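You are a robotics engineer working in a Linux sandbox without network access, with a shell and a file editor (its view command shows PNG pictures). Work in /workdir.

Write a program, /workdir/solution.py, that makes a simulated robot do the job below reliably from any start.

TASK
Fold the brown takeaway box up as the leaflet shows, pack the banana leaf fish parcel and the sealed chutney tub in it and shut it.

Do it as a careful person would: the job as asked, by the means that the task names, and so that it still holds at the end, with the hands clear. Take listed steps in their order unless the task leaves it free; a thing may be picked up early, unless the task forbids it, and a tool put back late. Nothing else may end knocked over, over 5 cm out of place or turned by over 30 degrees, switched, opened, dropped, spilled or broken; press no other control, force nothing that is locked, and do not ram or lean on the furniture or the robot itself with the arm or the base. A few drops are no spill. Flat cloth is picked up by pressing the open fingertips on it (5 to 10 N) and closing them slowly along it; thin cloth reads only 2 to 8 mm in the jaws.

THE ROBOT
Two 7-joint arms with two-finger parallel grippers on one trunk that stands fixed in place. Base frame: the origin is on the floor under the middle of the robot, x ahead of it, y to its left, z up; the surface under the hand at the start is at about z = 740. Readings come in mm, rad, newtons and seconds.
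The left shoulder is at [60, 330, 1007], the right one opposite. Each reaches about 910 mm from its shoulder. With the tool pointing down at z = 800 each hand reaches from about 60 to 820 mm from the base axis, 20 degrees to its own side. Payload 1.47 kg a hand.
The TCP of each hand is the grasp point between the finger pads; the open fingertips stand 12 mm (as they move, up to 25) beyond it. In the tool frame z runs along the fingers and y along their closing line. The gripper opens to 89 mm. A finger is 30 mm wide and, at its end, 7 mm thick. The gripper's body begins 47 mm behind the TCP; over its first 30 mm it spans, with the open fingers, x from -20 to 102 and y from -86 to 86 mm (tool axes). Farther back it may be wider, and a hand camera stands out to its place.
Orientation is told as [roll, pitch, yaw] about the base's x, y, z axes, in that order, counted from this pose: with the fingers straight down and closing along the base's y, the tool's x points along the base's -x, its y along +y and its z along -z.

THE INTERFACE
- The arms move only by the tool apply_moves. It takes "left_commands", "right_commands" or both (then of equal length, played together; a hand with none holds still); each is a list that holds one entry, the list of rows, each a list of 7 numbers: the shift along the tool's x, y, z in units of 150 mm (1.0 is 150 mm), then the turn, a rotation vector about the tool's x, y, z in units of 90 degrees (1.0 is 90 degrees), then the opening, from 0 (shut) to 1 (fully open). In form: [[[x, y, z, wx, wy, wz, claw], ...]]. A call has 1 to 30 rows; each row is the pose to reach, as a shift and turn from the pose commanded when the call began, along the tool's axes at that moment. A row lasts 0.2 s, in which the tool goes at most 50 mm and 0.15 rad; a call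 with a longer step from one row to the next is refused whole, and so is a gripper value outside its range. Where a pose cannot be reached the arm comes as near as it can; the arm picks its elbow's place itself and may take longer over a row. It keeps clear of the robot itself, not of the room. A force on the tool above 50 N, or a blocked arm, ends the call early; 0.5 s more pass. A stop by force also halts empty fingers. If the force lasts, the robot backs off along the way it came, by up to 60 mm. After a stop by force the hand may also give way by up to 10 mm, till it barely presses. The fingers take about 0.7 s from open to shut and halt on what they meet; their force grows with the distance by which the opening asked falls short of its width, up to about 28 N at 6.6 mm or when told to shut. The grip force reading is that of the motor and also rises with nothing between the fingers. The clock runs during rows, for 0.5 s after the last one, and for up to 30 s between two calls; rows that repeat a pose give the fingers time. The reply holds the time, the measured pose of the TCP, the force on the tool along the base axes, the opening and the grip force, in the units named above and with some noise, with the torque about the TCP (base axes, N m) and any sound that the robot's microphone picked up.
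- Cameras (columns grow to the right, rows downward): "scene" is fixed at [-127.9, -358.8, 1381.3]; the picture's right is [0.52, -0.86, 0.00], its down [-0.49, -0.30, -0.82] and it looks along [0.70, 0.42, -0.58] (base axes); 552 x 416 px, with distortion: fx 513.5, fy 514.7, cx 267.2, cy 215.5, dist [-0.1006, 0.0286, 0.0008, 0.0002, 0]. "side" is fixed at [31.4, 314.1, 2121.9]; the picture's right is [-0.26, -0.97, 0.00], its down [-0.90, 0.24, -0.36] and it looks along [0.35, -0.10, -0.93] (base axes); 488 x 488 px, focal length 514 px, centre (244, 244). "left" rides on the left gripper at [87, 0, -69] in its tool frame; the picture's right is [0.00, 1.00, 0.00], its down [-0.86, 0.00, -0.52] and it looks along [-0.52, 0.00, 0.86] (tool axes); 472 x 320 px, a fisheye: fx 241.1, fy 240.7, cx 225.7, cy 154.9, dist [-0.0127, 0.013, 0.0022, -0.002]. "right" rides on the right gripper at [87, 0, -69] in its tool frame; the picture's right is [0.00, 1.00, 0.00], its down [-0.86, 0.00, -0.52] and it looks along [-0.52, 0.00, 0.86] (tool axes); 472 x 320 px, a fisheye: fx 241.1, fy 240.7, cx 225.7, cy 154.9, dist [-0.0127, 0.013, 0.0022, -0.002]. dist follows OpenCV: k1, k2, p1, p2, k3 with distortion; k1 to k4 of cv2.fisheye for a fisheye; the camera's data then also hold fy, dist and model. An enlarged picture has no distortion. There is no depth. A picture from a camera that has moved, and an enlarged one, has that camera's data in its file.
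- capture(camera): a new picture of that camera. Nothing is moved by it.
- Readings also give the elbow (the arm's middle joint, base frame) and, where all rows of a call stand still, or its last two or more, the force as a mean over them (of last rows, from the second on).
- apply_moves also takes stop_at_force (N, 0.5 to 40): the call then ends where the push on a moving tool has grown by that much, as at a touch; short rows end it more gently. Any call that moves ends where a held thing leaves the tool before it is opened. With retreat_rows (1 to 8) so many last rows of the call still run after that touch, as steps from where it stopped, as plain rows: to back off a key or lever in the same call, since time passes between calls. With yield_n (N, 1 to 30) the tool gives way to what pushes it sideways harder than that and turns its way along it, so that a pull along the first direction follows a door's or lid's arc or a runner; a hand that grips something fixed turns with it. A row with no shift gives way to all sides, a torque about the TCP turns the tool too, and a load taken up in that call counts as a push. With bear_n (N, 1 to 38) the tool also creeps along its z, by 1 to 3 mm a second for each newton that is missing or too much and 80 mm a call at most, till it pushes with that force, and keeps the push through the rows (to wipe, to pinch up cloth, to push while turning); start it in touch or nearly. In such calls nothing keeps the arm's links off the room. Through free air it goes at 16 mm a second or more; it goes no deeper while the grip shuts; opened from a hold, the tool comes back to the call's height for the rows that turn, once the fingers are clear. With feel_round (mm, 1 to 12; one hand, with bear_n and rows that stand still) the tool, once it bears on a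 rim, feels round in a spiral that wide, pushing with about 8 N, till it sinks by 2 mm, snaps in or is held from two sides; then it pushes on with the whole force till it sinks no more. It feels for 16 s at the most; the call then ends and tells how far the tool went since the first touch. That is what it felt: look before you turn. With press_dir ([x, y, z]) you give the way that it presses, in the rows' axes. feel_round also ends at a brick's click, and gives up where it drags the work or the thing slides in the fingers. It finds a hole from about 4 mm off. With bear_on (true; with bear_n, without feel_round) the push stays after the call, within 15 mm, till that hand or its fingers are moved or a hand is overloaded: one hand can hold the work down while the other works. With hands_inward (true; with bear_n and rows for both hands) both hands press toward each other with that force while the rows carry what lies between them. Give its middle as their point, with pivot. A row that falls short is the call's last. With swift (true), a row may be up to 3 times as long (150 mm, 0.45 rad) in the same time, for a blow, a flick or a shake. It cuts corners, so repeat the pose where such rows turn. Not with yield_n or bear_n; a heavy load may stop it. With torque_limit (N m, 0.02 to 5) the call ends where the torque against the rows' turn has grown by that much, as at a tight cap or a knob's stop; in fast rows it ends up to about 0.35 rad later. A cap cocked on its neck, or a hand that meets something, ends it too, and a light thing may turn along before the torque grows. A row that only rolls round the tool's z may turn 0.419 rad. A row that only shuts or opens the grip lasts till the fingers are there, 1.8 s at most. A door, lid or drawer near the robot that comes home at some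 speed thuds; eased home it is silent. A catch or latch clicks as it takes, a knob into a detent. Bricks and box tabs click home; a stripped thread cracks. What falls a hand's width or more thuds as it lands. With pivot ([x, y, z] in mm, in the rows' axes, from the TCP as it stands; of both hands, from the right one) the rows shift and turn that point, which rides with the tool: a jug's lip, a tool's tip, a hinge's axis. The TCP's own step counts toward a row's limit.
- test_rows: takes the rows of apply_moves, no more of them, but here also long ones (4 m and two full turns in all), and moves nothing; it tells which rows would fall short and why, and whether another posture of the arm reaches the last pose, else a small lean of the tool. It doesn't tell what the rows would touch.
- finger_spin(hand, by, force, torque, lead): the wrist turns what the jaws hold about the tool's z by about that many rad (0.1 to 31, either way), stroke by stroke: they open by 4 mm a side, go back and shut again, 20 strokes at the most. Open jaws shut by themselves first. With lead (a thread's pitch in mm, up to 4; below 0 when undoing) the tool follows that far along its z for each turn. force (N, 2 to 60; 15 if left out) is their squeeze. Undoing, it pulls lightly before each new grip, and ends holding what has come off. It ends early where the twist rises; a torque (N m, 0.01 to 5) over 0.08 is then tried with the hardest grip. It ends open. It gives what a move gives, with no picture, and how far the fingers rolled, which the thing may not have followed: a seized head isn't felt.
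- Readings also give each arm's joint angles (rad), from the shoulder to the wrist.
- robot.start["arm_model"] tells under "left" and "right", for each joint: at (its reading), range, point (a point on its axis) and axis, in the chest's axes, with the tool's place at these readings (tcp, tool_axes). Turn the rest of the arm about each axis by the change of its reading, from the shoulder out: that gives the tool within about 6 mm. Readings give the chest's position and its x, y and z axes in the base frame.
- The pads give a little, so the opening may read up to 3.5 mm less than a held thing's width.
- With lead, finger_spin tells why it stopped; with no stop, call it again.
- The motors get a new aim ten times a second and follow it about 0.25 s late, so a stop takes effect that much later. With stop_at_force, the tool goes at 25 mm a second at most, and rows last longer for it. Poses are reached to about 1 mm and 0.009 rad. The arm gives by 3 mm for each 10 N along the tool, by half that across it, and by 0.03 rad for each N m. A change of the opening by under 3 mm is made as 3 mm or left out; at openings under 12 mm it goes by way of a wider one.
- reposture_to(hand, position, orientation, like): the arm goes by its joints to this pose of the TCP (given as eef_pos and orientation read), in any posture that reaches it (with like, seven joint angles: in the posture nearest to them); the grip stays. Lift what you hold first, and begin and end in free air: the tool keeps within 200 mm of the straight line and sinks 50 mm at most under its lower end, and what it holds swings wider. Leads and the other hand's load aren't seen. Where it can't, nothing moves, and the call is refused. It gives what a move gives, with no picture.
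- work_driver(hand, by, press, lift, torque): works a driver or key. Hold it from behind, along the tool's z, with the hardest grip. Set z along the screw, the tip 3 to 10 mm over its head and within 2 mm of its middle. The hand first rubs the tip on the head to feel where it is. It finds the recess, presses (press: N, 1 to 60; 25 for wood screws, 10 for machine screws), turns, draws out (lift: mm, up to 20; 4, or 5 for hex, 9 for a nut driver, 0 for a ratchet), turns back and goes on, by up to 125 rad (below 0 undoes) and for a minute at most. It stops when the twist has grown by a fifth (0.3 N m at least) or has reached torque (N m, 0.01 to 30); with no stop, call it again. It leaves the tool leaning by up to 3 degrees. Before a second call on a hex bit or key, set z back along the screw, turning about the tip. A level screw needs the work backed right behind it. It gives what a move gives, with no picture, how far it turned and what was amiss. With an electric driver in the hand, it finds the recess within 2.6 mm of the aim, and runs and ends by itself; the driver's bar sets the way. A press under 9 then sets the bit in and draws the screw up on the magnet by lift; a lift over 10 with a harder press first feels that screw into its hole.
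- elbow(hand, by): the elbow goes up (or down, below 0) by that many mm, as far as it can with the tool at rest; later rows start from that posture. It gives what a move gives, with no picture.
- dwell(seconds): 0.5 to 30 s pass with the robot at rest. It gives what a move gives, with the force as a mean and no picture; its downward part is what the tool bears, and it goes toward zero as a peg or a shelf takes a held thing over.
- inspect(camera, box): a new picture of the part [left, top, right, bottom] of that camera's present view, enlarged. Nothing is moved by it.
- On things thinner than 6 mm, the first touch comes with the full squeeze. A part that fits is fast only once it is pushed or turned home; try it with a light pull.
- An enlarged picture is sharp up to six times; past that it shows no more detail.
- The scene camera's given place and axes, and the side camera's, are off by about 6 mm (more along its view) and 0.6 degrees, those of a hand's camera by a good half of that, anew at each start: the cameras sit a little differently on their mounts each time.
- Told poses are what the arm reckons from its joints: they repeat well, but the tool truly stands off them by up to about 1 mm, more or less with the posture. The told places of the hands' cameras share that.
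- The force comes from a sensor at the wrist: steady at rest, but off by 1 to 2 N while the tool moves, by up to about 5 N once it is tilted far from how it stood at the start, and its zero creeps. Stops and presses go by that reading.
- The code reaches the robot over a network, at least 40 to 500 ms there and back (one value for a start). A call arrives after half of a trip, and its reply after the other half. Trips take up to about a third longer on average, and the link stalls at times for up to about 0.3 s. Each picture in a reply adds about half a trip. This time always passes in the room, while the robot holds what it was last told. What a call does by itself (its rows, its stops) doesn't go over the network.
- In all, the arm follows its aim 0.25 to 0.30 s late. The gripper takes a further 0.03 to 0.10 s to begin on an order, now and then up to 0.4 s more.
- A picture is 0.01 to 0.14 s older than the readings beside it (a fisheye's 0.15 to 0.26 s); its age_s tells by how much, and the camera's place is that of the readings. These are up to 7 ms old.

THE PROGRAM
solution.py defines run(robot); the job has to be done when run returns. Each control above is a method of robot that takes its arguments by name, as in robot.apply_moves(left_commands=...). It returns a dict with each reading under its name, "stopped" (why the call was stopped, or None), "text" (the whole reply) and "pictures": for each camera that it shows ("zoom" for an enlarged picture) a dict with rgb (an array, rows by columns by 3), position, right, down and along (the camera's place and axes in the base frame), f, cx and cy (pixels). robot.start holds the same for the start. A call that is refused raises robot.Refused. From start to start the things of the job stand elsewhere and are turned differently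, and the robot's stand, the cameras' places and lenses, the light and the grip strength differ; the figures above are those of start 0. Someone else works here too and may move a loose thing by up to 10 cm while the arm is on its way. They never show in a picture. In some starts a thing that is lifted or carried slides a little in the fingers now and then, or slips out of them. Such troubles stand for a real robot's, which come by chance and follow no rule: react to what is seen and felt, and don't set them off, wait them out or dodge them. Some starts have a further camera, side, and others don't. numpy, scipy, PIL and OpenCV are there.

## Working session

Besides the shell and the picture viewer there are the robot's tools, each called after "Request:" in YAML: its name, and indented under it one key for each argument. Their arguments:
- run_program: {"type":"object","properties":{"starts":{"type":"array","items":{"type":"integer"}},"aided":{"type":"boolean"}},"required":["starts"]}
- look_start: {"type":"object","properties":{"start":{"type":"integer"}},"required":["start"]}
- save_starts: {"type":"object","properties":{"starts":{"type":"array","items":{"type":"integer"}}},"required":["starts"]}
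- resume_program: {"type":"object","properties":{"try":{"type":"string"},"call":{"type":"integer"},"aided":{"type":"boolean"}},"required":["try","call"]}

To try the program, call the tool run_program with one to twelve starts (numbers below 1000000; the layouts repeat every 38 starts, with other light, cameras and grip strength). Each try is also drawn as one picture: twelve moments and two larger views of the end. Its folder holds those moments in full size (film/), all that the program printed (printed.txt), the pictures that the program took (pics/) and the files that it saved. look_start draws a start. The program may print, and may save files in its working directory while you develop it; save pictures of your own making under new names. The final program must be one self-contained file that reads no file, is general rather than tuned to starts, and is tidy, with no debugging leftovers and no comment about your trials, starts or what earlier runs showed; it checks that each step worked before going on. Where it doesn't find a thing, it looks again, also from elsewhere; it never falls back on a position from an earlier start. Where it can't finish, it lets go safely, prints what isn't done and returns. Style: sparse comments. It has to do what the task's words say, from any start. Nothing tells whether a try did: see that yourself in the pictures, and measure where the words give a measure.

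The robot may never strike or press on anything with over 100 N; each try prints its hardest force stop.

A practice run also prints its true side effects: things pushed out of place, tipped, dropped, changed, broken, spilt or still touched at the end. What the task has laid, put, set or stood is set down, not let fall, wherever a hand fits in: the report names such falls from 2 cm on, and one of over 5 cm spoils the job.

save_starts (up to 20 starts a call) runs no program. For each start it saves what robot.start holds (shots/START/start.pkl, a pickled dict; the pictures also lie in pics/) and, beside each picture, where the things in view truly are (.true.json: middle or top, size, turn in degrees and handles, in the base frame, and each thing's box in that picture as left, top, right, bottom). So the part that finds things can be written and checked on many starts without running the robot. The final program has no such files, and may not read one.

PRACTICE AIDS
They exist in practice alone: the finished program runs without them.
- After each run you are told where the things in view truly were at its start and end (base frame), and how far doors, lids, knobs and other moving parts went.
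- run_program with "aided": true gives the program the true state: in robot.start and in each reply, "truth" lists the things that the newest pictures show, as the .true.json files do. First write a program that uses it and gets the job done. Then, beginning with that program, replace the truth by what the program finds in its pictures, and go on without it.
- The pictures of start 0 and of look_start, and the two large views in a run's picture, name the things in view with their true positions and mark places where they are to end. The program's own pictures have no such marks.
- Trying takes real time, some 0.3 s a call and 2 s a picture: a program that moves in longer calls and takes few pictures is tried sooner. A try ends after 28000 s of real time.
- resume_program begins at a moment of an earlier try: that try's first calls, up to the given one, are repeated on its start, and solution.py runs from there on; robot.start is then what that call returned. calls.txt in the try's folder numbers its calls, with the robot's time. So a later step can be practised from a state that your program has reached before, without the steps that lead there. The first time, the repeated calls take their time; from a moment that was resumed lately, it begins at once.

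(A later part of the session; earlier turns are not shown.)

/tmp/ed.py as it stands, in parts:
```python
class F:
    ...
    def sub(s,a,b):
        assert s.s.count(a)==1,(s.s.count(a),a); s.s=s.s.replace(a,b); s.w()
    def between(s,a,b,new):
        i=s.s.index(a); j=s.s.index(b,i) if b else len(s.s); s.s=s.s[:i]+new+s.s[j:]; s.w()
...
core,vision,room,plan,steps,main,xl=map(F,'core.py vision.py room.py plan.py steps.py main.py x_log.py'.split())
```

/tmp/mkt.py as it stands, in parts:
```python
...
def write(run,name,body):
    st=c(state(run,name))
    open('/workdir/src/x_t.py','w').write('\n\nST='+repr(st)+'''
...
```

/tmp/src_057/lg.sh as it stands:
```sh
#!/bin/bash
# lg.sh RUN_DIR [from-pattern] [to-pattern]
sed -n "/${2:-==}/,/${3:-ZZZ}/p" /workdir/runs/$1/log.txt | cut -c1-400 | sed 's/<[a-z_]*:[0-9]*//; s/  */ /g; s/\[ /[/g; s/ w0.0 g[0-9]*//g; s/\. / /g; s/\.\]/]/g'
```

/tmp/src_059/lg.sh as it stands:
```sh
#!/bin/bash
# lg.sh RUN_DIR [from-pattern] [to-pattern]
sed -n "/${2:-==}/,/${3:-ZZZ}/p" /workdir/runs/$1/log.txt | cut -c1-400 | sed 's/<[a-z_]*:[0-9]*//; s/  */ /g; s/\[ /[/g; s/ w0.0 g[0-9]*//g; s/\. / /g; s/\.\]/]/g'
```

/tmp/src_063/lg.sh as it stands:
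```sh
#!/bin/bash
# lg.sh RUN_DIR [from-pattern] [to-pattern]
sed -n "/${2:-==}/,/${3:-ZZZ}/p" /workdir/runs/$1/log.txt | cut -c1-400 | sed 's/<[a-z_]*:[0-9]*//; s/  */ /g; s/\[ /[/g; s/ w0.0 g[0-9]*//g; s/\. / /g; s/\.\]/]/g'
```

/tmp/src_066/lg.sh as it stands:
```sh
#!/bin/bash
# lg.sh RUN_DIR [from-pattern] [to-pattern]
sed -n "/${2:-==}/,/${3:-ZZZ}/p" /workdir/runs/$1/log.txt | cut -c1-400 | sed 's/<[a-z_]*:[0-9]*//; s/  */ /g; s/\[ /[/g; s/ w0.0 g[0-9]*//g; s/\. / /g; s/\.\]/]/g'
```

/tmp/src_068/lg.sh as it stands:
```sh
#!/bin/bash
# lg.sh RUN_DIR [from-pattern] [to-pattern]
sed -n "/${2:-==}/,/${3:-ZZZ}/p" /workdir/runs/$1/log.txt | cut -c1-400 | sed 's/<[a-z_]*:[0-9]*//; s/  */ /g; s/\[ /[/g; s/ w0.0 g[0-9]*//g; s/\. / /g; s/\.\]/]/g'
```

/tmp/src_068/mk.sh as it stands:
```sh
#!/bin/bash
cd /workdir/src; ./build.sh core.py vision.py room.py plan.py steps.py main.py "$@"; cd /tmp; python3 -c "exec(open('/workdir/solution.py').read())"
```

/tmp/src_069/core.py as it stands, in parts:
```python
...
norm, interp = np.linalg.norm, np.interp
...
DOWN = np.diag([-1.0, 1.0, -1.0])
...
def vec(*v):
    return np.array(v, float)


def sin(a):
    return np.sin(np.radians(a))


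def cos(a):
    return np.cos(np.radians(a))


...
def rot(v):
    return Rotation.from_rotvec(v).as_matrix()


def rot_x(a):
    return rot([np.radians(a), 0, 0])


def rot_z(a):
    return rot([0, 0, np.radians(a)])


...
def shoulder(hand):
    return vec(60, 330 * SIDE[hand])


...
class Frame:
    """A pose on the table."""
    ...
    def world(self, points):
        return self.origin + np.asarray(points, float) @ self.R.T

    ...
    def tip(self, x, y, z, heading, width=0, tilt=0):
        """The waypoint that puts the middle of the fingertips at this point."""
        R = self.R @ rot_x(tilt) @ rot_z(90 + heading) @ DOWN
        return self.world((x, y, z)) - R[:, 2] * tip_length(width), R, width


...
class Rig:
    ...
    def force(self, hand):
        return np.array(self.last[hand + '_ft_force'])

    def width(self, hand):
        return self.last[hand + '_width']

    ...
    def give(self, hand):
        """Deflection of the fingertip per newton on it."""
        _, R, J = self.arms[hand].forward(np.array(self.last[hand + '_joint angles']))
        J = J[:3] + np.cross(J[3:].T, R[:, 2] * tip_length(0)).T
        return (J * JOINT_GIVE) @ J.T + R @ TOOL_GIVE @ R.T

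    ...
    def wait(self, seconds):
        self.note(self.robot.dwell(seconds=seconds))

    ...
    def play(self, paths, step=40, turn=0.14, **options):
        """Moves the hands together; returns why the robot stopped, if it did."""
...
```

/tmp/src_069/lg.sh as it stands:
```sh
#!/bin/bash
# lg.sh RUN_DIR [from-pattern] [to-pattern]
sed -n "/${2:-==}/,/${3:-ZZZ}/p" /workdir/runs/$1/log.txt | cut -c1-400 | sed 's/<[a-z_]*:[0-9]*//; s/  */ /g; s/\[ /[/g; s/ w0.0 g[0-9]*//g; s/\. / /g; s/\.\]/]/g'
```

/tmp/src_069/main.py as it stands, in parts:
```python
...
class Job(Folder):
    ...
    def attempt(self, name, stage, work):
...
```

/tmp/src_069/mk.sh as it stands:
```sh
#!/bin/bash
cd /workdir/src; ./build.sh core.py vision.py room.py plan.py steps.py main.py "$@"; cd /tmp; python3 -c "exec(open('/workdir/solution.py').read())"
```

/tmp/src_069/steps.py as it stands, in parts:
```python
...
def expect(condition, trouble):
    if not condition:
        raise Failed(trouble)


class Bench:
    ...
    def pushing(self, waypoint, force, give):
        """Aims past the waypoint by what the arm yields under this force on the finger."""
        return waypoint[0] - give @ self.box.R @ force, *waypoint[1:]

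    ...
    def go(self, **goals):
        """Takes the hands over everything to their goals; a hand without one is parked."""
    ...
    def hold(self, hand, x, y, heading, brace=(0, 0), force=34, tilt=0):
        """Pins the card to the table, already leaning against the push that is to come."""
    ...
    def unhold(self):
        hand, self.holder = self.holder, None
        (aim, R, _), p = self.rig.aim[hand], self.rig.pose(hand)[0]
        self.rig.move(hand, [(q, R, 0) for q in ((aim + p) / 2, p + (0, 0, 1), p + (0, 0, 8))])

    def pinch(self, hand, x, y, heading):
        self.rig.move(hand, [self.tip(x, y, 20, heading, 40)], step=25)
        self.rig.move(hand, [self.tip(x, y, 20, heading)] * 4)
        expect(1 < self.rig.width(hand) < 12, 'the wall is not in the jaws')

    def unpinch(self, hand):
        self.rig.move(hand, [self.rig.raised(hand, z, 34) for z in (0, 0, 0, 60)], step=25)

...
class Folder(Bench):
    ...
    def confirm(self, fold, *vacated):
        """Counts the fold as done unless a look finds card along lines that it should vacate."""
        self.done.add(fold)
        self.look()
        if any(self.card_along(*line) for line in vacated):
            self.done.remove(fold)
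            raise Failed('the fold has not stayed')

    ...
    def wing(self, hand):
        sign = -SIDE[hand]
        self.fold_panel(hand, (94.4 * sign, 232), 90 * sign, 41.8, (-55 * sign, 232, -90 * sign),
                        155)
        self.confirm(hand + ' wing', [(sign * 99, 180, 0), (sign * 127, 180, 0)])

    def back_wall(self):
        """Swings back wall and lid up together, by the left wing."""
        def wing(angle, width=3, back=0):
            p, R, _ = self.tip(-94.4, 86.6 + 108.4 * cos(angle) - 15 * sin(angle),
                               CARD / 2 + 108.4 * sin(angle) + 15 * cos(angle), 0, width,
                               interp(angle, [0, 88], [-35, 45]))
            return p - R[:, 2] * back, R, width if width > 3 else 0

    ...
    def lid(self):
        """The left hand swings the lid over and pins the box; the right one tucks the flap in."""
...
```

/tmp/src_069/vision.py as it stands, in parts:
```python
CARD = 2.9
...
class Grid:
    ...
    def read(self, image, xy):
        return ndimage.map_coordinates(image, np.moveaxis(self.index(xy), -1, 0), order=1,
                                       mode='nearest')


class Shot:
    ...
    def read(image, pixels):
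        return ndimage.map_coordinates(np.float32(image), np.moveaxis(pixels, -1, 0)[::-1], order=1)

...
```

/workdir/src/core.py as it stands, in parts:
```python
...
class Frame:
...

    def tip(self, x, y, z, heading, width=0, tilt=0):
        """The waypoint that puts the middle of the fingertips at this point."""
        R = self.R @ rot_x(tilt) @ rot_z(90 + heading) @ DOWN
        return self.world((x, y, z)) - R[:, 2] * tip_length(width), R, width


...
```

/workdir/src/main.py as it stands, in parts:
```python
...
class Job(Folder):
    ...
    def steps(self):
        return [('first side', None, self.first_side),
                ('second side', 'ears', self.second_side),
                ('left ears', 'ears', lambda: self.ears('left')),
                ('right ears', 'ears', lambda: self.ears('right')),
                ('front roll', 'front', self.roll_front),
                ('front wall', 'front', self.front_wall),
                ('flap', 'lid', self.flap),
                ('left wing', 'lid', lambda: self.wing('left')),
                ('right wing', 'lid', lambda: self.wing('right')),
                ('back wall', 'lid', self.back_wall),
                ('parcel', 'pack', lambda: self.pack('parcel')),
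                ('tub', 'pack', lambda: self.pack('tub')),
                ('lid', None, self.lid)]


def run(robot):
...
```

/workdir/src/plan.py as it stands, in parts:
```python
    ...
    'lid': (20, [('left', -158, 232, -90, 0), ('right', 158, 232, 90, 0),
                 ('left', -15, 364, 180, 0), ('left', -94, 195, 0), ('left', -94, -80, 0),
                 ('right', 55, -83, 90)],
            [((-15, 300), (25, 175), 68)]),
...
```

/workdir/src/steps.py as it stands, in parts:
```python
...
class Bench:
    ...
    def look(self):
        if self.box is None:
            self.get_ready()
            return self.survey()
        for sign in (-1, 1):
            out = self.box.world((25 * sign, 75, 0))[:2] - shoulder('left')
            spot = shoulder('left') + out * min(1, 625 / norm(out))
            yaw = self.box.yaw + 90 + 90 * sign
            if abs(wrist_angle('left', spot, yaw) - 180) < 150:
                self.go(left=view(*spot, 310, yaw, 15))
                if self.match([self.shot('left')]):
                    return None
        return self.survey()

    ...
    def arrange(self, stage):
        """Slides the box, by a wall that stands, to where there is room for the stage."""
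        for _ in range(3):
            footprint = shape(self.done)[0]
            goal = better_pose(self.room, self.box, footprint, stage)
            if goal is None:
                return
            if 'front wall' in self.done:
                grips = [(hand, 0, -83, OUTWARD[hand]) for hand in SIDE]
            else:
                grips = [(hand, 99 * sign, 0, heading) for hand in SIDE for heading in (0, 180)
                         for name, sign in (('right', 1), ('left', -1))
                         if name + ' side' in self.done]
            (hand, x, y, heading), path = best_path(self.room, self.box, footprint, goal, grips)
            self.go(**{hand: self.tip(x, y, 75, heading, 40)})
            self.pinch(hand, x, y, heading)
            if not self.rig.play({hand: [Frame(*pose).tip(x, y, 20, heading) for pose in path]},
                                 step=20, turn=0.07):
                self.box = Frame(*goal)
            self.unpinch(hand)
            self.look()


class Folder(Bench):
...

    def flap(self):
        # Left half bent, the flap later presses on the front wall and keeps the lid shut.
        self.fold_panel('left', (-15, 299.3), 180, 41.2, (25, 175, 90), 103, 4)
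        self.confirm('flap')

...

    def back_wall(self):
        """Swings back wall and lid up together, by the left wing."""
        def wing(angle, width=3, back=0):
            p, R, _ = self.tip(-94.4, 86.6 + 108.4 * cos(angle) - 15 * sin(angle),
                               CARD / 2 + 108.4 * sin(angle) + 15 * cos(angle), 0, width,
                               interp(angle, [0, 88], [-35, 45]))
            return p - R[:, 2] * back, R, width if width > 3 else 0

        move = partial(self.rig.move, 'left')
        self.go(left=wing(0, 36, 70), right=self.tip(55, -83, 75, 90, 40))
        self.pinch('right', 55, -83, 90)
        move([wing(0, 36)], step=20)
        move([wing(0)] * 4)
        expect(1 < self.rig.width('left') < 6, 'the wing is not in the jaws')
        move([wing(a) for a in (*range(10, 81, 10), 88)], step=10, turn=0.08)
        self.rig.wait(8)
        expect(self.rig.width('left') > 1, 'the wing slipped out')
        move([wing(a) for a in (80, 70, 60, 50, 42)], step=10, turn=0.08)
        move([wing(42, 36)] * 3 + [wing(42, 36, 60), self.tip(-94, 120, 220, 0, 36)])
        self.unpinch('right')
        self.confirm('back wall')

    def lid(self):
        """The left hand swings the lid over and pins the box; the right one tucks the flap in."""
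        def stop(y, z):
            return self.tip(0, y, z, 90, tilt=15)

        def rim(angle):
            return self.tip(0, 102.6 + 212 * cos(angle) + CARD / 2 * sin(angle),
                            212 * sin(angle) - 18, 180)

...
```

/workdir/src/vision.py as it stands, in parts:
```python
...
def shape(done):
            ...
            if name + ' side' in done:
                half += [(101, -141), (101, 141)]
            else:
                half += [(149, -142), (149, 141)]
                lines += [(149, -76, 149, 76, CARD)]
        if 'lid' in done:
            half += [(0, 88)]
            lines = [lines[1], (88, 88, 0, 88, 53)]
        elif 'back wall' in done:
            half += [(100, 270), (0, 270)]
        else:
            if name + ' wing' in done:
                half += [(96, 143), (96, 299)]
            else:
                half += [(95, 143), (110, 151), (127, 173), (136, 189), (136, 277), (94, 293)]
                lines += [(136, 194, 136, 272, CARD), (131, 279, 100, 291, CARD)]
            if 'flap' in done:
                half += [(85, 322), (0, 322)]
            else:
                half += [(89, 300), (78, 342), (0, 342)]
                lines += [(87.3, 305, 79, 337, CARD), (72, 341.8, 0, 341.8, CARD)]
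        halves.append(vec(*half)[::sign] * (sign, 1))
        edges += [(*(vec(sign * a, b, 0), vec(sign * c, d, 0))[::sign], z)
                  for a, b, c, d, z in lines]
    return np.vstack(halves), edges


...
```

Request:
resume_program:
  try: "068_start1026"
  call: 173
  aided: true

```text
start 1026: the program ran to its end; ended at 580 s after 33 calls; force stops 0; side effects: none; picture: runs/070_start1026/film.png
truly, at the start (base frame, mm): brown takeaway box middle [445.0, 88.0, 741.0], turned -76.0 degrees; banana leaf fish parcel middle [596.0, -158.0, 758.0], turned -8.0 degrees; brown takeaway box inside top [447.0, 88.0, 743.0], turned -76.0 degrees; sealed chutney tub middle [582.0, -253.0, 760.0], turned -8.0 degrees; brown takeaway box front wall middle [336.0, 61.0, 741.0], turned to -0.0 degrees (shut 90.0, open 0.0); brown takeaway box left front ear middle [306.0, 181.0, 741.0], turned to -0.0 degrees (shut 90.0, open 0.0); brown takeaway box left side middle [415.0, 208.0, 741.0], turned to 0.0 degrees (shut 90.0, open 0.0); brown takeaway box wall top middle [309.0, 54.0, 741.0], turned to -0.0 degrees (shut 90.0, open 0.0); brown takeaway box inner wall middle [282.0, 48.0, 741.0], turned to -0.0 degrees (shut 90.0, open 0.0); brown takeaway box right front ear middle [365.0, -60.0, 741.0], turned to -0.0 degrees (shut 90.0, open 0.0); small steel tray middle [591.0, -194.0, 746.0], turned -8.0 degrees; brown takeaway box back wall middle [553.0, 114.0, 741.0], turned to -0.0 degrees (shut 90.0, open 0.0); brown takeaway box left back ear middle [524.0, 234.0, 741.0], turned to 0.0 degrees (shut 90.0, open 0.0); brown takeaway box right side middle [474.0, -33.0, 741.0], turned to 0.0 degrees (shut 90.0, open 0.0);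 brown takeaway box right back ear middle [582.0, -7.0, 741.0], turned to 0.0 degrees (shut 90.0, open 0.0); brown takeaway box lid middle [657.0, 139.0, 741.0], turned to 0.0 degrees (shut 90.0, open 0.0)
truly, at the end (base frame, mm): brown takeaway box middle [369.0, 84.0, 794.0], turned -78.0 degrees; banana leaf fish parcel middle [596.0, -158.0, 758.0], turned -8.0 degrees; brown takeaway box inside top [371.0, 84.0, 795.0], turned -78.0 degrees; sealed chutney tub middle [582.0, -253.0, 760.0], turned -8.0 degrees; brown takeaway box wall top middle [334.0, 76.0, 885.0], turned to 84.1 degrees (shut 90.0, open 0.0); brown takeaway box front wall middle [316.0, 72.0, 867.0], turned to 89.5 degrees (shut 90.0, open 0.0); brown takeaway box inner wall middle [323.0, 74.0, 864.0], turned to 95.1 degrees (shut 90.0, open 0.0); brown takeaway box right front ear middle [334.0, 4.0, 866.0], turned to 89.6 degrees (shut 90.0, open 0.0); brown takeaway box back wall middle [460.0, 104.0, 742.0], turned to 37.8 degrees (shut 90.0, open 0.0); brown takeaway box right back ear middle [465.0, 31.0, 762.0], turned to 84.6 degrees (shut 90.0, open 0.0); brown takeaway box left front ear middle [304.0, 142.0, 866.0], turned to 89.6 degrees (shut 90.0, open 0.0); brown takeaway box left back ear middle [435.0, 171.0, 762.0], turned to 84.6 degrees (shut 90.0, open 0.0); brown takeaway box lid middle [564.0, 126.0, 742.0], turned to -0.2 degrees (shut 90.0, open 0.0); brown takeaway box right side middle [405.0, -10.0, 814.0], turned to 88.9 degrees (shut 90.0, open 0.0); brown takeaway box left side middle [363.0, 184.0, 814.0], turned to 88.9 degrees (shut 90.0, open 0.0); brown takeaway box right lid wing middle [592.0, 15.0, 742.0], turned to 0.2 degrees (shut 90.0, open 0.0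)
truly, parts that move: brown takeaway box front wall turns from 90 (shut) to 0 (open) degrees: -0 at the start, -0 to 90.7 on the way, 89.5 at the end; brown takeaway box left front ear turns from 90 (shut) to 0 (open) degrees: -0 at the start, -27.5 to 146.3 on the way, 89.6 at the end; brown takeaway box left side turns from 90 (shut) to 0 (open) degrees: 0 at the start, 0 to 146 on the way, 88.9 at the end; brown takeaway box wall top turns from 90 (shut) to 0 (open) degrees: -0 at the start, -0 to 98.5 on the way, 84.1 at the end; brown takeaway box inner wall turns from 90 (shut) to 0 (open) degrees: -0 at the start, -0 to 109.2 on the way, 95.1 at the end; brown takeaway box right front ear turns from 90 (shut) to 0 (open) degrees: -0 at the start, -25.7 to 143.8 on the way, 89.6 at the end; brown takeaway box back wall turns from 90 (shut) to 0 (open) degrees: -0 at the start, -1.3 to 86.9 on the way, 37.8 at the end; brown takeaway box left back ear turns from 90 (shut) to 0 (open) degrees: 0 at the start, -27.5 to 142.9 on the way, 84.6 at the end
```

```bash
cd /workdir; cat runs/070_start1026/log.txt | sed 's/FW=.*WT=[0-9]*//' | cut -c1-200
```

```text
  514 posture right el 3(-0.3,2.1) 185(-1.1,-1.7) -> el 3(-0.3,2.1) 2(-0.0,-2.2)
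  516 run:1432<<module>:74 L[  8.7 121.9  70.2] F[-0.8  1.1 -0.3] w0.0 g19 R[  14.2 -113.8   80. ] F[-0.5 -0.2  0.3] w0.0 g19 el -6(-0.3,1.9) 0(0.0,-2.2)
  518 hold:839<run:1433 L[  9.1 122.7   5.1] F[-0.3  0.4  1.4] w0.0 g20 
  520 hold:846<run:1433 L[  9.1 122.5   3.8] F[ 0.7  0.4 16.3] w0.0 g20 
  522 hold:846<run:1433 L[  9.1 122.6   3.4] F[ 0.1 -1.  31.6] w0.0 g20 
  523 run:1434<<module>:74 L[  9.1 122.5   3.4] F[ 0.1 -1.1 31.8] w0.0 g20 R[  14.4 -113.    30. ] F[-0.4 -0.1  0.5] w0.0 g19 
  525 run:1435<<module>:74 L[  9.1 122.6   3.4] F[ 0.2 -0.8 31.6] w0.0 g19 R[  14.  -104.    30.9] F[  0.3 -11.2   2.9] w0.0 g18 
  528 run:1437<<module>:74 L[  9.1 122.8   3.4] F[ 0.2 -0.6 31.5] w0.0 g19 R[ 14.  -89.8  74.9] F[ 0.1 -9.   3. ] w0.0 g18 
A 15 BW=15  {'B': [0.0, 3.0, 24.0], 'B front wall': [1.0, -74.0, 71.0], 'B lid': [-0.0, 218.0, 2.0]}
  531 run:1437<<module>:74 L[  9.1 122.8   3.4] F[ 0.4 -0.6 31.4] w0.0 g19 R[ 14.1 -64.2 115. ] F[-1.7 -5.1  3. ] w0.0 g18 
A 30 BW=30  {'B': [1.0, 12.0, 45.0], 'B front wall': [1.0, -50.0, 111.0], 'B lid': [-0.0, 218.0, 2.0]}
  534 run:1437<<module>:74 L[  9.2 122.9   3.4] F[ 0.3 -0.4 31.2] w0.0 g20 R[ 14.9 -31.3 145.8] F[-2.4 -3.2  2.7] w0.0 g20 
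A 45 BW=45  {'B': [1.0, 25.0, 63.0], 'B front wall': [1.0, -18.0, 142.0], 'B lid': [-0.0, 218.0, 2.0]}
  536 run:1437<<module>:74 L[  9.2 122.9   3.4] F[ 0.2 -0.6 31.4] w0.0 g19 R[ 15.2   7.7 166.7] F[-1.6 -2.2  2.9] w0.0 g19 
A 60 BW=59  {'B': [0.0, 43.0, 76.0], 'B front wall': [1.0, 20.0, 163.0], 'B lid': [-0.0, 218.0, 2.0]}
  539 run:1437<<module>:74 L[  9.2 122.9   3.4] F[ 0.4 -0.5 31.5] w0.0 g19 R[ 15.1  51.6 177.1] F[-1.9 -1.4  4. ] w0.0 g20 
A 75 BW=74  {'B': [0.0, 62.0, 85.0], 'B front wall': [1.0, 63.0, 175.0], 'B lid': [-0.0, 218.0, 2.0]}
  542 run:1437<<module>:74 L[  9.2 122.9   3.4] F[ 0.1 -0.7 31.7] w0.0 g20 R[ 15.1  91.3 177. ] F[-1.9 -0.2  5.2] w0.0 g20 
A 88 BW=86  {'B': [0.0, 82.0, 88.0], 'B front wall': [-0.0, 102.0, 175.0], 'B lid': [-0.0, 218.0, 2.0]}
  551 wait L[  9.2 122.9   3.4] F[ 0.2 -0.4 31.5] w0.0 g20 R[ 15.2  91.4 177. ] F[-1.9 -0.2  5.1] w0.0 g19
  555 run:1439<<module>:74 L[  9.2 122.9   3.4] F[ 0.2 -0.4 31.2] w0.0 g20 R[ 16.1 -30.7 145.8] F[-0.5 -3.9  5.4] w0.0 g19 
  557 run:1440<<module>:74 L[  9.1 123.    3.4] F[ 0.1 -0.2 31.4] w0.0 g19 R[ 14.4 -41.8 156. ] F[-0.4 -0.2  0.2] w0.0 g20 
A free BW=37  {'B': [0.0, 18.0, 55.0], 'B front wall': [0.0, -35.0, 128.0], 'B lid': [-0.0, 218.0, 2.0]}
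  564 wait L[  9.1 122.9   3.4] F[ 0.1 -0.5 31.5] w0.0 g20 R[ 14.5 -41.7 155.9] F[-0.5 -0.4  0.1] w0.0 g20
A free+5 BW=37  {'B': [0.0, 18.0, 55.0], 'B front wall': [0.0, -35.0, 128.0], 'B lid': [-0.0, 218.0, 2.0]}
  566 unhold:852<run:1442 L[  7.1 122.8  11.7] F[-0.6  1.1 -0.2] w0.0 g19 
A unhold BW=37  {'B': [0.0, 18.0, 54.0], 'B front wall': [1.0, -36.0, 127.0], 'B lid': [-0.0, 218.0, 2.0]}
  568 run:1443<<module>:74 L[  7.5 122.6  71.5] F[-0.5  0.5 -0.7] w0.0 g19 
A up BW=37  {'B': [0.0, 18.0, 54.0], 'B front wall': [1.0, -36.0, 127.0], 'B lid': [-0.0, 218.0, 2.0]}
  579 wait L[  7.8 123.   71.6] F[-0.7  0.8  0. ] w0.0 g20 R[ 14.8 -41.4 155.6] F[-0.5 -0.4  0. ] w0.0 g19
A +10 BW=37  {'B': [0.0, 18.0, 54.0], 'B front wall': [1.0, -36.0, 127.0], 'B lid': [-0.0, 218.0, 2.0]}
```

View /workdir/runs/070_start1026/film.png

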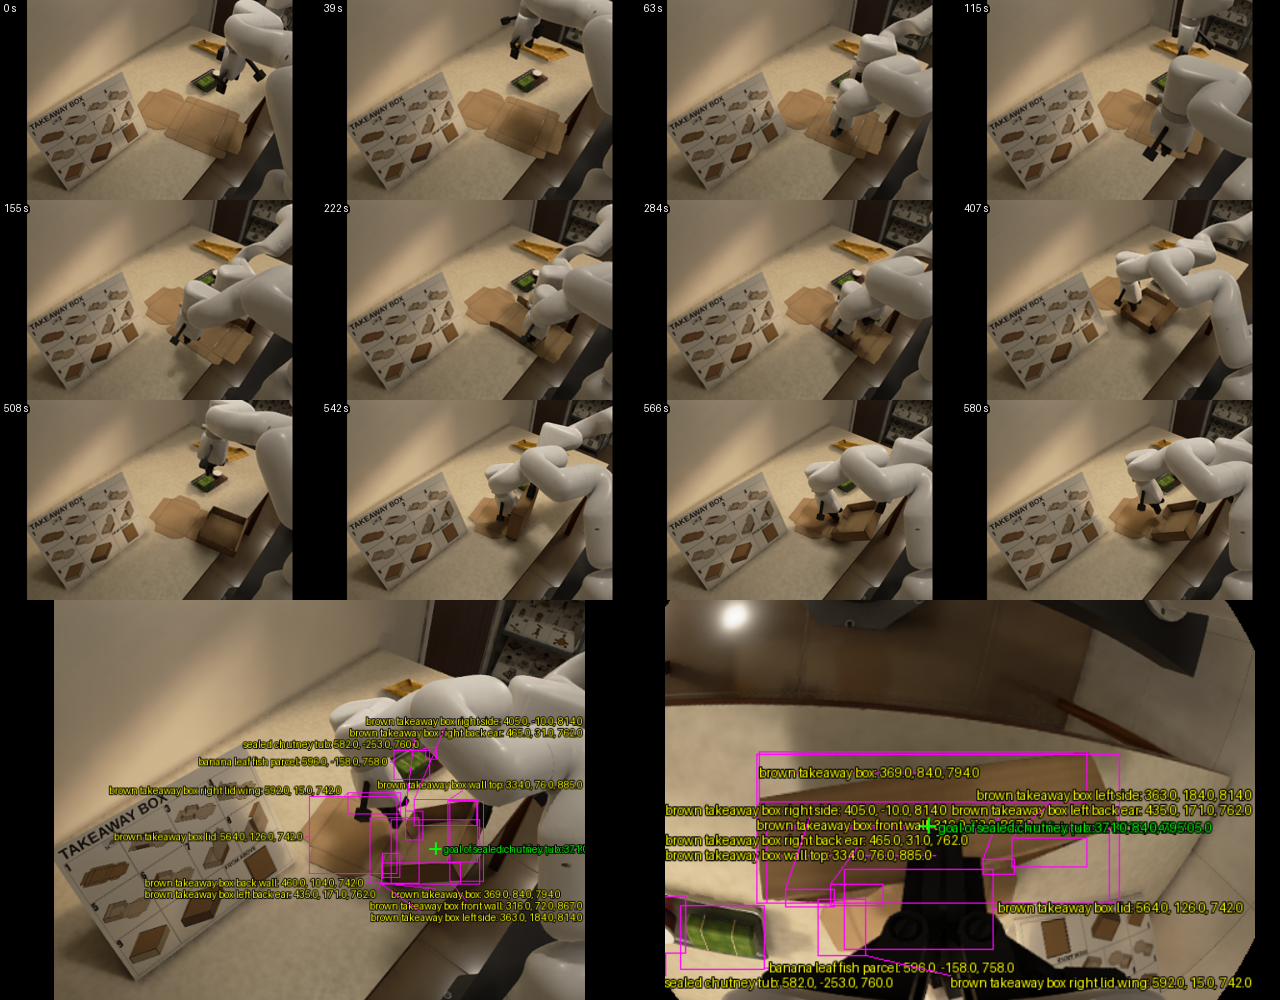

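```bash
cd /workdir; for f in runs/06[2358]_*/log.txt; do echo -n "$(echo $f | cut -c6-18): "; sed -n '/== back wall/,/== lid/p' $f | grep -o ' BW=[0-9]*' | tr -d '\n' | sed 's/ BW=/ /g'; echo; done | awk '{printf "%s | ", $0} NR%4==0{print ""}'; sed -n 190,215p src/vision.py
```

```text
062_start45/l:  39 37 37 37 | 062_start46/l:  40 37 37 37 | 062_start48/l:  39 37 37 37 | 062_start49/l:  39 37 37 37 | 
062_start50/l:  40 37 37 37 | 062_start51/l:  39 36 36 36 36 | 062_start52/l:  39 36 36 36 | 062_start54/l:  39 36 36 36 | 
062_start55/l:  39 37 37 37 | 063_start56/l:  39 37 37 37 | 063_start57/l:  40 37 37 37 | 063_start58/l:  40 37 37 37 | 
063_start59/l:  40 37 37 37 | 063_start61/l:  39 36 36 36 | 063_start62/l:  40 37 37 37 | 063_start63/l:  39 37 37 37 | 
063_start64/l:  40 38 37 37 | 063_start65/l:  40 37 37 37 | 065_start100/:  40 37 37 37 | 065_start102/:  40 37 37 37 | 
065_start67/l:  39 37 37 37 | 065_start68/l:  39 37 37 37 | 065_start69/l:  38 36 36 36 | 065_start70/l:  39 36 36 36 | 
065_start71/l:  39 36 36 36 | 065_start72/l:  39 36 36 36 | 065_start73/l:  38 35 35 35 | 065_start74/l:  39 36 36 36 | 
065_start75/l:  | 068_start1020:  40 37 37 37 | 068_start1026:  39 36 36 36 | 068_start1027:  38 36 36 36 | 
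068_start1028:  39 37 37 37 | 068_start1029:  39 37 37 37 | 068_start1030:  38 36 36 36 | 068_start1031:  39 36 36 36 | 
068_start1032:  39 37 37 37 | 068_start1033:  40 38 38 38 | 068_start1048:  18 21 |             return frame, 0

        def misses(x):
            pose, fix = Frame(*x[:3]), x[3:] if calibrate else None
            return np.concatenate([((s.project(pose.world(p), fix) - found) * n).sum(axis=1)
                                   for s, (p, found, n, _) in zip(shots, matches)])

        x = least_squares(lambda x: np.r_[misses(x), x[3:6] / 4, x[6:] / 0.4], x,
                          loss='cauchy', f_scale=reach / 4).x
        if calibrate:
            for shot in shots:
                shot.fix = x[3:]
    ways = ways[np.abs(misses(x)) < 1.2]
    return Frame(*x[:3]), np.linalg.eigvalsh(ways.T @ ways)[0]


def leaf_green(light, warmth, green):
    return (2 * green + warmth > interp(light, [-2.6, -1.5], [0.8, 0.2])) & (green > 0.04)


def find_parcel(shots, grid):
    """A frame on the green block with X along its width, or None."""
    for shot in shots:
        seen, *colours = shot.plan(grid, 28)
        leaf = ndimage.binary_opening(seen & leaf_green(*colours))
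        leaf = grid.distance(grid.distance(leaf) < 7) < -7
```

```bash
cd /workdir; cat /tmp/ed.py; grep -n 'rot_x\|pinch(' src/*.py | grep -v x_
```

```text
class F:
    def __init__(s,n): s.n='/workdir/src/'+n; s.s=open(s.n).read()
    def sub(s,a,b):
        assert s.s.count(a)==1,(s.s.count(a),a); s.s=s.s.replace(a,b); s.w()
    def between(s,a,b,new):
        i=s.s.index(a); j=s.s.index(b,i) if b else len(s.s); s.s=s.s[:i]+new+s.s[j:]; s.w()
    def w(s): open(s.n,'w').write(s.s)
core,vision,room,plan,steps,main,xl=map(F,'core.py vision.py room.py plan.py steps.py main.py x_log.py'.split())
src/core.py:60:def rot_x(a):
src/core.py:101:        R = self.R @ rot_x(tilt) @ rot_z(90 + heading) @ DOWN
src/steps.py:146:    def pinch(self, hand, x, y, heading):
src/steps.py:151:    def unpinch(self, hand):
src/steps.py:169:            self.pinch(hand, x, y, heading)
src/steps.py:173:            self.unpinch(hand)
src/steps.py:374:        self.pinch('right', 55, -83, 90)
src/steps.py:383:        self.unpinch('right')
```

```bash
cd /workdir; cat > /tmp/p70.py <<'E'
exec(open('/tmp/ed.py').read())
core.sub('''def rot_x(a):
    return rot([np.radians(a), 0, 0])


''','')
core.sub('''    def tip(self, x, y, z, heading, width=0, tilt=0):''','''    def tip(self, x, y, z, heading, width=0, tilt=0, lean=0):''')
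core.sub('''R = self.R @ rot_x(tilt) @ rot_z(90 + heading) @ DOWN''','''R = self.R @ rot(np.radians((tilt, lean, 0))) @ rot_z(90 + heading) @ DOWN''')
vision.sub('''        elif 'back wall' in done:
            half += [(100, 270), (0, 270)]
        else:
            if name + ' wing' in done:
                half += [(96, 143), (96, 299)]
''','''        elif 'base down' in done:
            half += [(100, 270), (0, 270)]
        else:
            if 'back wall' in done:
                lines = [(99, 108, 99, 134, CARD)]
            if name + ' wing' in done:
                half += [(96, 143), (96, 299)]
                lines += [(96, 194, 96, 272, 43)]
''')
vision.sub('''                half += [(85, 322), (0, 322)]
''','''                half += [(85, 322), (0, 322)]
                lines += [(72, 322, 0, 322, 37)]
''')
plan.sub("""                 ('left', -15, 364, 180, 0), ('left', -94, 195, 0), ('left', -94, -80, 0),
                 ('right', 55, -83, 90)],""","""                 ('left', -15, 364, 180, 0), ('right', 15, -114, 0)],""")
steps.sub('''    def pinch(self, hand, x, y, heading):
        self.rig.move(hand, [self.tip(x, y, 20, heading, 40)], step=25)
        self.rig.move(hand, [self.tip(x, y, 20, heading)] * 4)
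        expect(1 < self.rig.width(hand) < 12, 'the wall is not in the jaws')
''','''    def pinch(self, hand, waypoint):
        p, R, _ = waypoint
        self.go(**{hand: (p - 55 * R[:, 2], R, 40)})
        self.rig.move(hand, [(p, R, 40)], step=25)
        self.rig.move(hand, [waypoint] * 4)
        expect(1 < self.rig.width(hand) < 12, 'the wall is not in the jaws')
''')
steps.sub('''            self.go(**{hand: self.tip(x, y, 75, heading, 40)})
            self.pinch(hand, x, y, heading)
''','''            self.pinch(hand, self.tip(x, y, 20, heading))
''')
steps.sub('''        for sign in (-1, 1):
            out = self.box.world((25 * sign, 75, 0))[:2] - shoulder('left')
''','''        on_lid = 'back wall' in self.done and 'base down' not in self.done
        for sign in (-1, 1):
            out = self.box.world((25 * sign, 190 if on_lid else 75, 0))[:2] - shoulder('left')
''')
steps.sub('''    def flap(self):''','''    def back_wall(self):
        """Pins the back wall and swings the box up to it, which leaves the box on its lid."""
        def front(angle, force=10, gap=0):
            # The hand leans to the right, out of the other arm's way.
            lean, radius = interp(angle, [0, 60], [0, 22]), 174.7 + gap - 1.5 * sin(2 * angle)
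            touch = self.tip(15, 70.6 - radius * cos(angle) + 28 * sin(angle),
                             CARD / 2 + radius * sin(angle) + 28 * cos(angle) + 6 * sin(lean),
                             0, lean=lean)
            return self.pushing(touch, force * vec(0, -cos(angle), sin(angle)),
                                self.rig.give('right'))

        move = partial(self.rig.move, 'right')
        self.go(left=self.tip(10, 122, 70, -90, tilt=-30), right=self.tip(15, -114, 80, 0))
        self.hold('left', 10, 122, -90, force=30, tilt=-30)
        move([front(0, 0, 10)] * 2, step=25)
        move([front(0)] * 2, step=4)
        move([front(a) for a in range(2, 45, 3)], turn=0.05)
        move([front(a) for a in range(48, 89, 4)], turn=0.05)
        self.rig.wait(8)
        bent = self.force('right')
        move([front(a) for a in range(84, 39, -4)] + [front(38, 0), front(38, 0, 20)], turn=0.05)
        expect(norm(bent - self.force('right')) > 2, 'the box slipped off the finger')
        self.unhold()
        self.confirm('back wall')

    def flap(self):''')
steps.between('''    def back_wall(self):
        """Swings back wall and lid up together''','''    def lid(self):''','''    def base_down(self):
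        """Tips the box back onto its base, by the front wall."""
        def wall(angle):
            return self.tip(15, 86.6 - 169.6 * cos(angle) + 20 * sin(angle),
                            169.6 * sin(angle) + 20 * cos(angle), 90, tilt=-angle)

        self.pinch('right', wall(36))
        self.rig.move('right', [wall(a) for a in range(32, 3, -4)], step=10)
        self.rig.play({'right': [wall(-3)]}, 3, stop_at_force=4)
        self.unpinch('right')
        self.confirm('base down')

''')
main.sub('''                ('flap', 'lid', self.flap),
                ('left wing', 'lid', lambda: self.wing('left')),
                ('right wing', 'lid', lambda: self.wing('right')),
                ('back wall', 'lid', self.back_wall),
''','''                ('back wall', 'lid', self.back_wall),
                ('flap', None, self.flap),
                ('left wing', None, lambda: self.wing('left')),
                ('right wing', None, lambda: self.wing('right')),
                ('base down', None, self.base_down),
''')
E
python3 /tmp/p70.py; cat > /tmp/e30.py <<'E'
exec(open('/tmp/mkt.py').read())
write('068_start1026','flap','''
    j.box=Frame(351,80.4,-78)
    for name,_,work in j.steps()[6:11]:
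        if not j.attempt(name,None,work): break
''')
E
python3 /tmp/e30.py; src/mk.sh x_log.py x_t.py
```

```text
(no output)
```

Request:
resume_program:
  try: "068_start1026"
  call: 173
  aided: true

```text
start 1026: the program ran to its end; ended at 738 s after 78 calls; force stops 0; side effects: none; picture: runs/071_start1026/film.png
truly, at the start (base frame, mm): brown takeaway box middle [445.0, 88.0, 741.0], turned -76.0 degrees; banana leaf fish parcel middle [596.0, -158.0, 758.0], turned -8.0 degrees; brown takeaway box inside top [447.0, 88.0, 743.0], turned -76.0 degrees; sealed chutney tub middle [582.0, -253.0, 760.0], turned -8.0 degrees; brown takeaway box front wall middle [336.0, 61.0, 741.0], turned to -0.0 degrees (shut 90.0, open 0.0); brown takeaway box left front ear middle [306.0, 181.0, 741.0], turned to -0.0 degrees (shut 90.0, open 0.0); brown takeaway box left side middle [415.0, 208.0, 741.0], turned to 0.0 degrees (shut 90.0, open 0.0); brown takeaway box wall top middle [309.0, 54.0, 741.0], turned to -0.0 degrees (shut 90.0, open 0.0); brown takeaway box inner wall middle [282.0, 48.0, 741.0], turned to -0.0 degrees (shut 90.0, open 0.0); brown takeaway box right front ear middle [365.0, -60.0, 741.0], turned to -0.0 degrees (shut 90.0, open 0.0); small steel tray middle [591.0, -194.0, 746.0], turned -8.0 degrees; brown takeaway box back wall middle [553.0, 114.0, 741.0], turned to -0.0 degrees (shut 90.0, open 0.0); brown takeaway box left back ear middle [524.0, 234.0, 741.0], turned to 0.0 degrees (shut 90.0, open 0.0); brown takeaway box right side middle [474.0, -33.0, 741.0], turned to 0.0 degrees (shut 90.0, open 0.0); brown takeaway box right back ear middle [582.0, -7.0, 741.0], turned to 0.0 degrees (shut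 90.0, open 0.0); brown takeaway box lid middle [657.0, 139.0, 741.0], turned to 0.0 degrees (shut 90.0, open 0.0)
truly, at the end (base frame, mm): brown takeaway box middle [352.0, 80.0, 741.0], turned -78.0 degrees; banana leaf fish parcel middle [596.0, -158.0, 758.0], turned -8.0 degrees; brown takeaway box inside top [354.0, 80.0, 743.0], turned -78.0 degrees; sealed chutney tub middle [582.0, -253.0, 760.0], turned -8.0 degrees; brown takeaway box right lid wing middle [556.0, 27.0, 832.0], turned to 93.6 degrees (shut 90.0, open 0.0); brown takeaway box lid middle [544.0, 120.0, 814.0], turned to -1.2 degrees (shut 90.0, open 0.0); brown takeaway box right back ear middle [451.0, 27.0, 767.0], turned to 84.1 degrees (shut 90.0, open 0.0); brown takeaway box lid flap middle [610.0, 134.0, 879.0], turned to 59.1 degrees (shut 90.0, open 0.0); brown takeaway box back wall middle [457.0, 102.0, 756.0], turned to 34.2 degrees (shut 90.0, open 0.0); brown takeaway box right side middle [373.0, -18.0, 767.0], turned to 88.9 degrees (shut 90.0, open 0.0); brown takeaway box left lid wing middle [517.0, 211.0, 832.0], turned to 91.6 degrees (shut 90.0, open 0.0); brown takeaway box left back ear middle [422.0, 168.0, 767.0], turned to 84.2 degrees (shut 90.0, open 0.0); brown takeaway box wall top middle [270.0, 63.0, 792.0], turned to 84.0 degrees (shut 90.0, open 0.0); brown takeaway box inner wall middle [274.0, 63.0, 768.0], turned to 95.1 degrees (shut 90.0, open 0.0); brown takeaway box left side middle [332.0, 177.0, 767.0], turned to 88.9 degrees (shut 90.0, open 0.0); brown takeaway box front wall middle [267.0, 62.0, 767.0], turned to 89.5 degrees (shut 90.0, open 0.0)
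truly, parts that move: brown takeaway box front wall turns from 90 (shut) to 0 (open) degrees: -0 at the start, -0 to 90.5 on the way, 89.5 at the end; brown takeaway box left front ear turns from 90 (shut) to 0 (open) degrees: -0 at the start, -0 to -0 on the way, -0 at the end; brown takeaway box left side turns from 90 (shut) to 0 (open) degrees: 0 at the start, 0 to 88.9 on the way, 88.9 at the end; brown takeaway box wall top turns from 90 (shut) to 0 (open) degrees: -0 at the start, -0 to 84.4 on the way, 84 at the end; brown takeaway box inner wall turns from 90 (shut) to 0 (open) degrees: -0 at the start, -0 to 96.2 on the way, 95.1 at the end; brown takeaway box right front ear turns from 90 (shut) to 0 (open) degrees: -0 at the start, -0 to -0 on the way, -0 at the end; brown takeaway box back wall turns from 90 (shut) to 0 (open) degrees: -0 at the start, -0.2 to 86.5 on the way, 34.2 at the end; brown takeaway box left back ear turns from 90 (shut) to 0 (open) degrees: 0 at the start, 0 to 89.3 on the way, 84.2 at the end
```

```bash
cd /workdir; src/lg.sh 071_start1026 '== back wall' | sed 's/FW=[0-9]* IW=[0-9]*//;s/ [LR][BF]E=[0-9]*//g' | cut -c1-170 | grep -v 'hold:'
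```

```text
== back wall t=501.1
 514 posture right el 3(-0.3,2.1) 187(-1.1,-1.7) -> el 3(-0.3,2.1) 1(-0.0,-2.2)
 516 back_wall:1074 L[9.1 122 70.5] F[-0.8 1.1 -0.2] R[15.1 -112.8 80.2] F[-0.3 -0.1 0.1] el -7(-0.3,1.9) 0(0.0,-2.2)
 524 back_wall:1076 L[9.5 122.4 3.1] F[-1.7 -2 32.4] R[15.1 -113.2 29.9] F[-0.5 0 0.6] 
 526 back_wall:1077 L[9.6 122.5 3.1] F[-1.6 -1.2 31.7] R[14.6 -103.7 31.6] F[1.2 -13.4 6 ] 
 530 back_wall:1078 L[9.6 122.9 3.1] F[-1.6 -1 32 ] R[14.4 -32.3 144.5] F[-2.1 -4.8 5.5] 
 533 back_wall:1079 L[9.5 123 3.2] F[-1.5 -0.7 31.4] R[14.9 91 177.4] F[-2.8 -0 4.6] 
 542 wait L[9.6 123 3.2] F[-1.6 -0.6 31.6] R[15.1 91 177.4] F[-2 0 4.3]
 545 back_wall:1082 L[9.6 123.1 3.2] F[-1.5 -0.5 31.3] R[14.9 -64.4 144.7] F[-0.6 -0.2 0.2] 
 559 look:810 el -39(-0.3,2.3) -38(0.1,1.1)
 fit #0 [352.4 79.8 -77.9] sup 47 moved [1.4 -0.6 0.1] err [-16.6 -4.2 -0 ] BW=37  LS=88 RS=88 WT=84 
== flap t=558.9
 566 posture right el -9(-0.1,0.4) 62(0.8,2.3) -> el -9(-0.1,0.4) 23(0.3,2.2)
 569 fold_panel:931 L[-16.7 362.4 70.2] F[-0.5 0.5 -0.3] R[24.7 174.8 69.8] F[-0.5 -0.3 0.4] el -11(-0.1,0.4) 33(0.3,2.2)
 579 touch_down:830 L[-16.8 362.5 0.2] F[-0 1.2 2.6] R[23.8 174.3 1.9] F[-0.1 -5.6 35 ] 
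 BIAS left 0.2
 582 bend:914 L[-17 355.1 0.3] F[-1.5 19.4 5.1] R[23.8 174.3 1.9] F[0.2 -6 35.4] 
 588 bend:917 L[-16.2 364.4 10.2] F[0.1 0.9 -0.6] R[23.8 174.1 1.9] F[0 -5.7 34.9] 
 591 bend:922 L[-15.4 306.3 36.3] F[-0 4.1 2.1] R[23.8 174.1 1.9] F[0.1 -5.7 34.9] 
 596 wait L[-15.3 306.1 36.2] F[-0.3 3.8 2.3] R[23.8 174.3 1.9] F[0 -5.6 35 ]
 598 bend:925 L[-16.2 344.8 17.7] F[-0.1 0.8 -0.1] R[23.8 174.3 1.9] F[0 -5.7 35 ] 
 599 bend:926 L[-16.4 344.8 77.2] F[-0.2 0.9 -0.3] R[23.8 174.2 1.9] F[-0.1 -5.3 34.6] 
 607 look:810 el -37(-0.3,2.3) 70(-0.2,1.4)
 fit #1 [353.3 80.2 -78 ] sup 33 moved [0.8 0.3 -0.1] err [-15.7 -2.8 -0.1] BW=37  LF=59 LS=88 RS=88 WT=84 
== left wing t=607.4
 615 fold_panel:931 L[-158.5 232.5 71.6] F[-0.3 0.5 0 ] R[54.3 231.4 69.2] F[-0.4 -0.2 0 ] el -33(-0.5,1.8) 27(0.2,2.1)
 625 touch_down:830 L[-159.1 232.3 -0.2] F[-1 0.8 3.5] R[53.7 232 1.8] F[4.3 0.2 34.1] 
 BIAS left -0.0
 627 bend:914 L[-152.4 231.3 0.3] F[-19.7 1.2 3.9] R[53.7 232 1.8] F[4.5 0.1 34.1] 
 633 bend:917 L[-162.5 232 9.7] F[-0.2 0.6 -0.4] R[53.8 232 1.8] F[4.5 -0 34.3] 
 637 bend:922 L[-78.9 232.9 19.1] F[-1 1.4 3.4] R[53.8 232 1.8] F[4.3 0.4 34 ] 
 646 wait L[-78.9 232.9 18.4] F[-0.6 1.8 2.7] R[53.7 232 1.8] F[4.3 0.1 34 ]
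 648 bend:925 L[-119.2 231.6 36.4] F[-0.2 0.6 0.3] R[53.7 232 1.8] F[4.2 0.1 33.9] 
 649 bend:926 L[-118.5 231.7 96.1] F[-0.4 0.5 -0.2] R[53.7 232 1.8] F[4.4 -0.1 34.2] 
 659 look:810 el -43(-0.4,2.3) 67(-0.2,1.4)
 fit #2 [353.3 80.6 -78.2] sup 38 moved [0.1 0.4 -0.2] err [-14.7 -2.4 -0.3] BW=37  LF=59 LLW=91 LS=88 RS=88 WT=84 
== right wing t=659.2
 666 posture left el -17(-0.4,2.0) 16(0.2,1.9) -> el 2(0.1,2.1) 16(0.2,1.9)
 668 fold_panel:931 L[-54.6 233 69.4] F[-0.2 0.4 -0.2] R[157.4 231.8 69.2] F[-0.6 -0.2 0.1] el 4(0.0,2.1) 21(0.2,1.9)
 677 touch_down:830 L[-54 233.3 2.5] F[-5.8 -0.9 34.6] R[157 231.5 -0.5] F[-0.8 0.4 2.3] 
 BIAS right -0.5
 680 bend:914 L[-54 233.3 2.6] F[-6.1 -0.9 34.5] R[150.1 230.4 0 ] F[18.6 -0.9 4.4] 
 687 bend:917 L[-54.1 233.4 2.5] F[-6 -1.5 35.6] R[157.4 231.7 8 ] F[-0.5 0.2 -0.2] 
 691 bend:922 L[-54 233.4 2.5] F[-5.9 -0.6 34.5] R[76.6 232 16.1] F[2.5 0.4 2.1] 
 700 wait L[-53.9 233.4 2.5] F[-5.7 -0.9 34.3] R[76.4 232 15.8] F[2.4 0.5 1.7]
 702 bend:925 L[-53.9 233.4 2.5] F[-6.3 -1.1 34.9] R[114.6 232.2 35.4] F[-0.4 -0.3 -0.4] 
 703 bend:926 L[-53.9 233.5 2.5] F[-5.8 -0.7 34.2] R[115.3 231.1 94.4] F[-0.2 -0.4 -0.1] 
 711 look:810 el -3(0.1,2.4) 70(-0.2,1.4)
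 fit #3 [353.3 80.1 -78.1] sup 31 moved [-0 -0.4 0.1] err [-14.7 -2.9 -0.2] BW=37  LF=59 LLW=91 LS=88 RLW=93 RS=88 WT=84 
== base down t=710.9
 718 pinch:856 L[-328.3 -5 300.4] F[-0.6 0.5 0.3] R[14.1 -7.5 161.2] F[-0.6 -0.3 -0.3] w40.0 g0 el 82(-0.2,1.5) 85(0.5,2.2)
 719 pinch:857 R[14.3 -40.2 116.5] F[-0.1 -0.5 -0.3] w40.0 g0 
 721 pinch:858 R[14.4 -40.9 115.6] F[-0.2 -0.3 -0.3] w9.7 g24 
 726 base_down:1105 R[14.6 -83 32.3] F[0.1 -0.2 0.3] w9.7 g24 
 729 base_down:1106 R[13.9 -85 16.3] F[0 -0.8 2.3] w9.7 g24 
 731 unpinch:862 R[14.7 -84.7 77 ] F[-0.7 -0.4 0.3] w34.5 g0 
 738 look:810 el 10(0.4,2.6) 129(-0.3,1.6)
 fit #4 [352.5 79.9 -78.2] sup 28 moved [-0.9 -0.3 -0.1] err [0.5 -0.1 -0.3] BW=34  L=-1 LF=59 LLW=91 LS=88 RLW=93 RS=88 WT=84 
```

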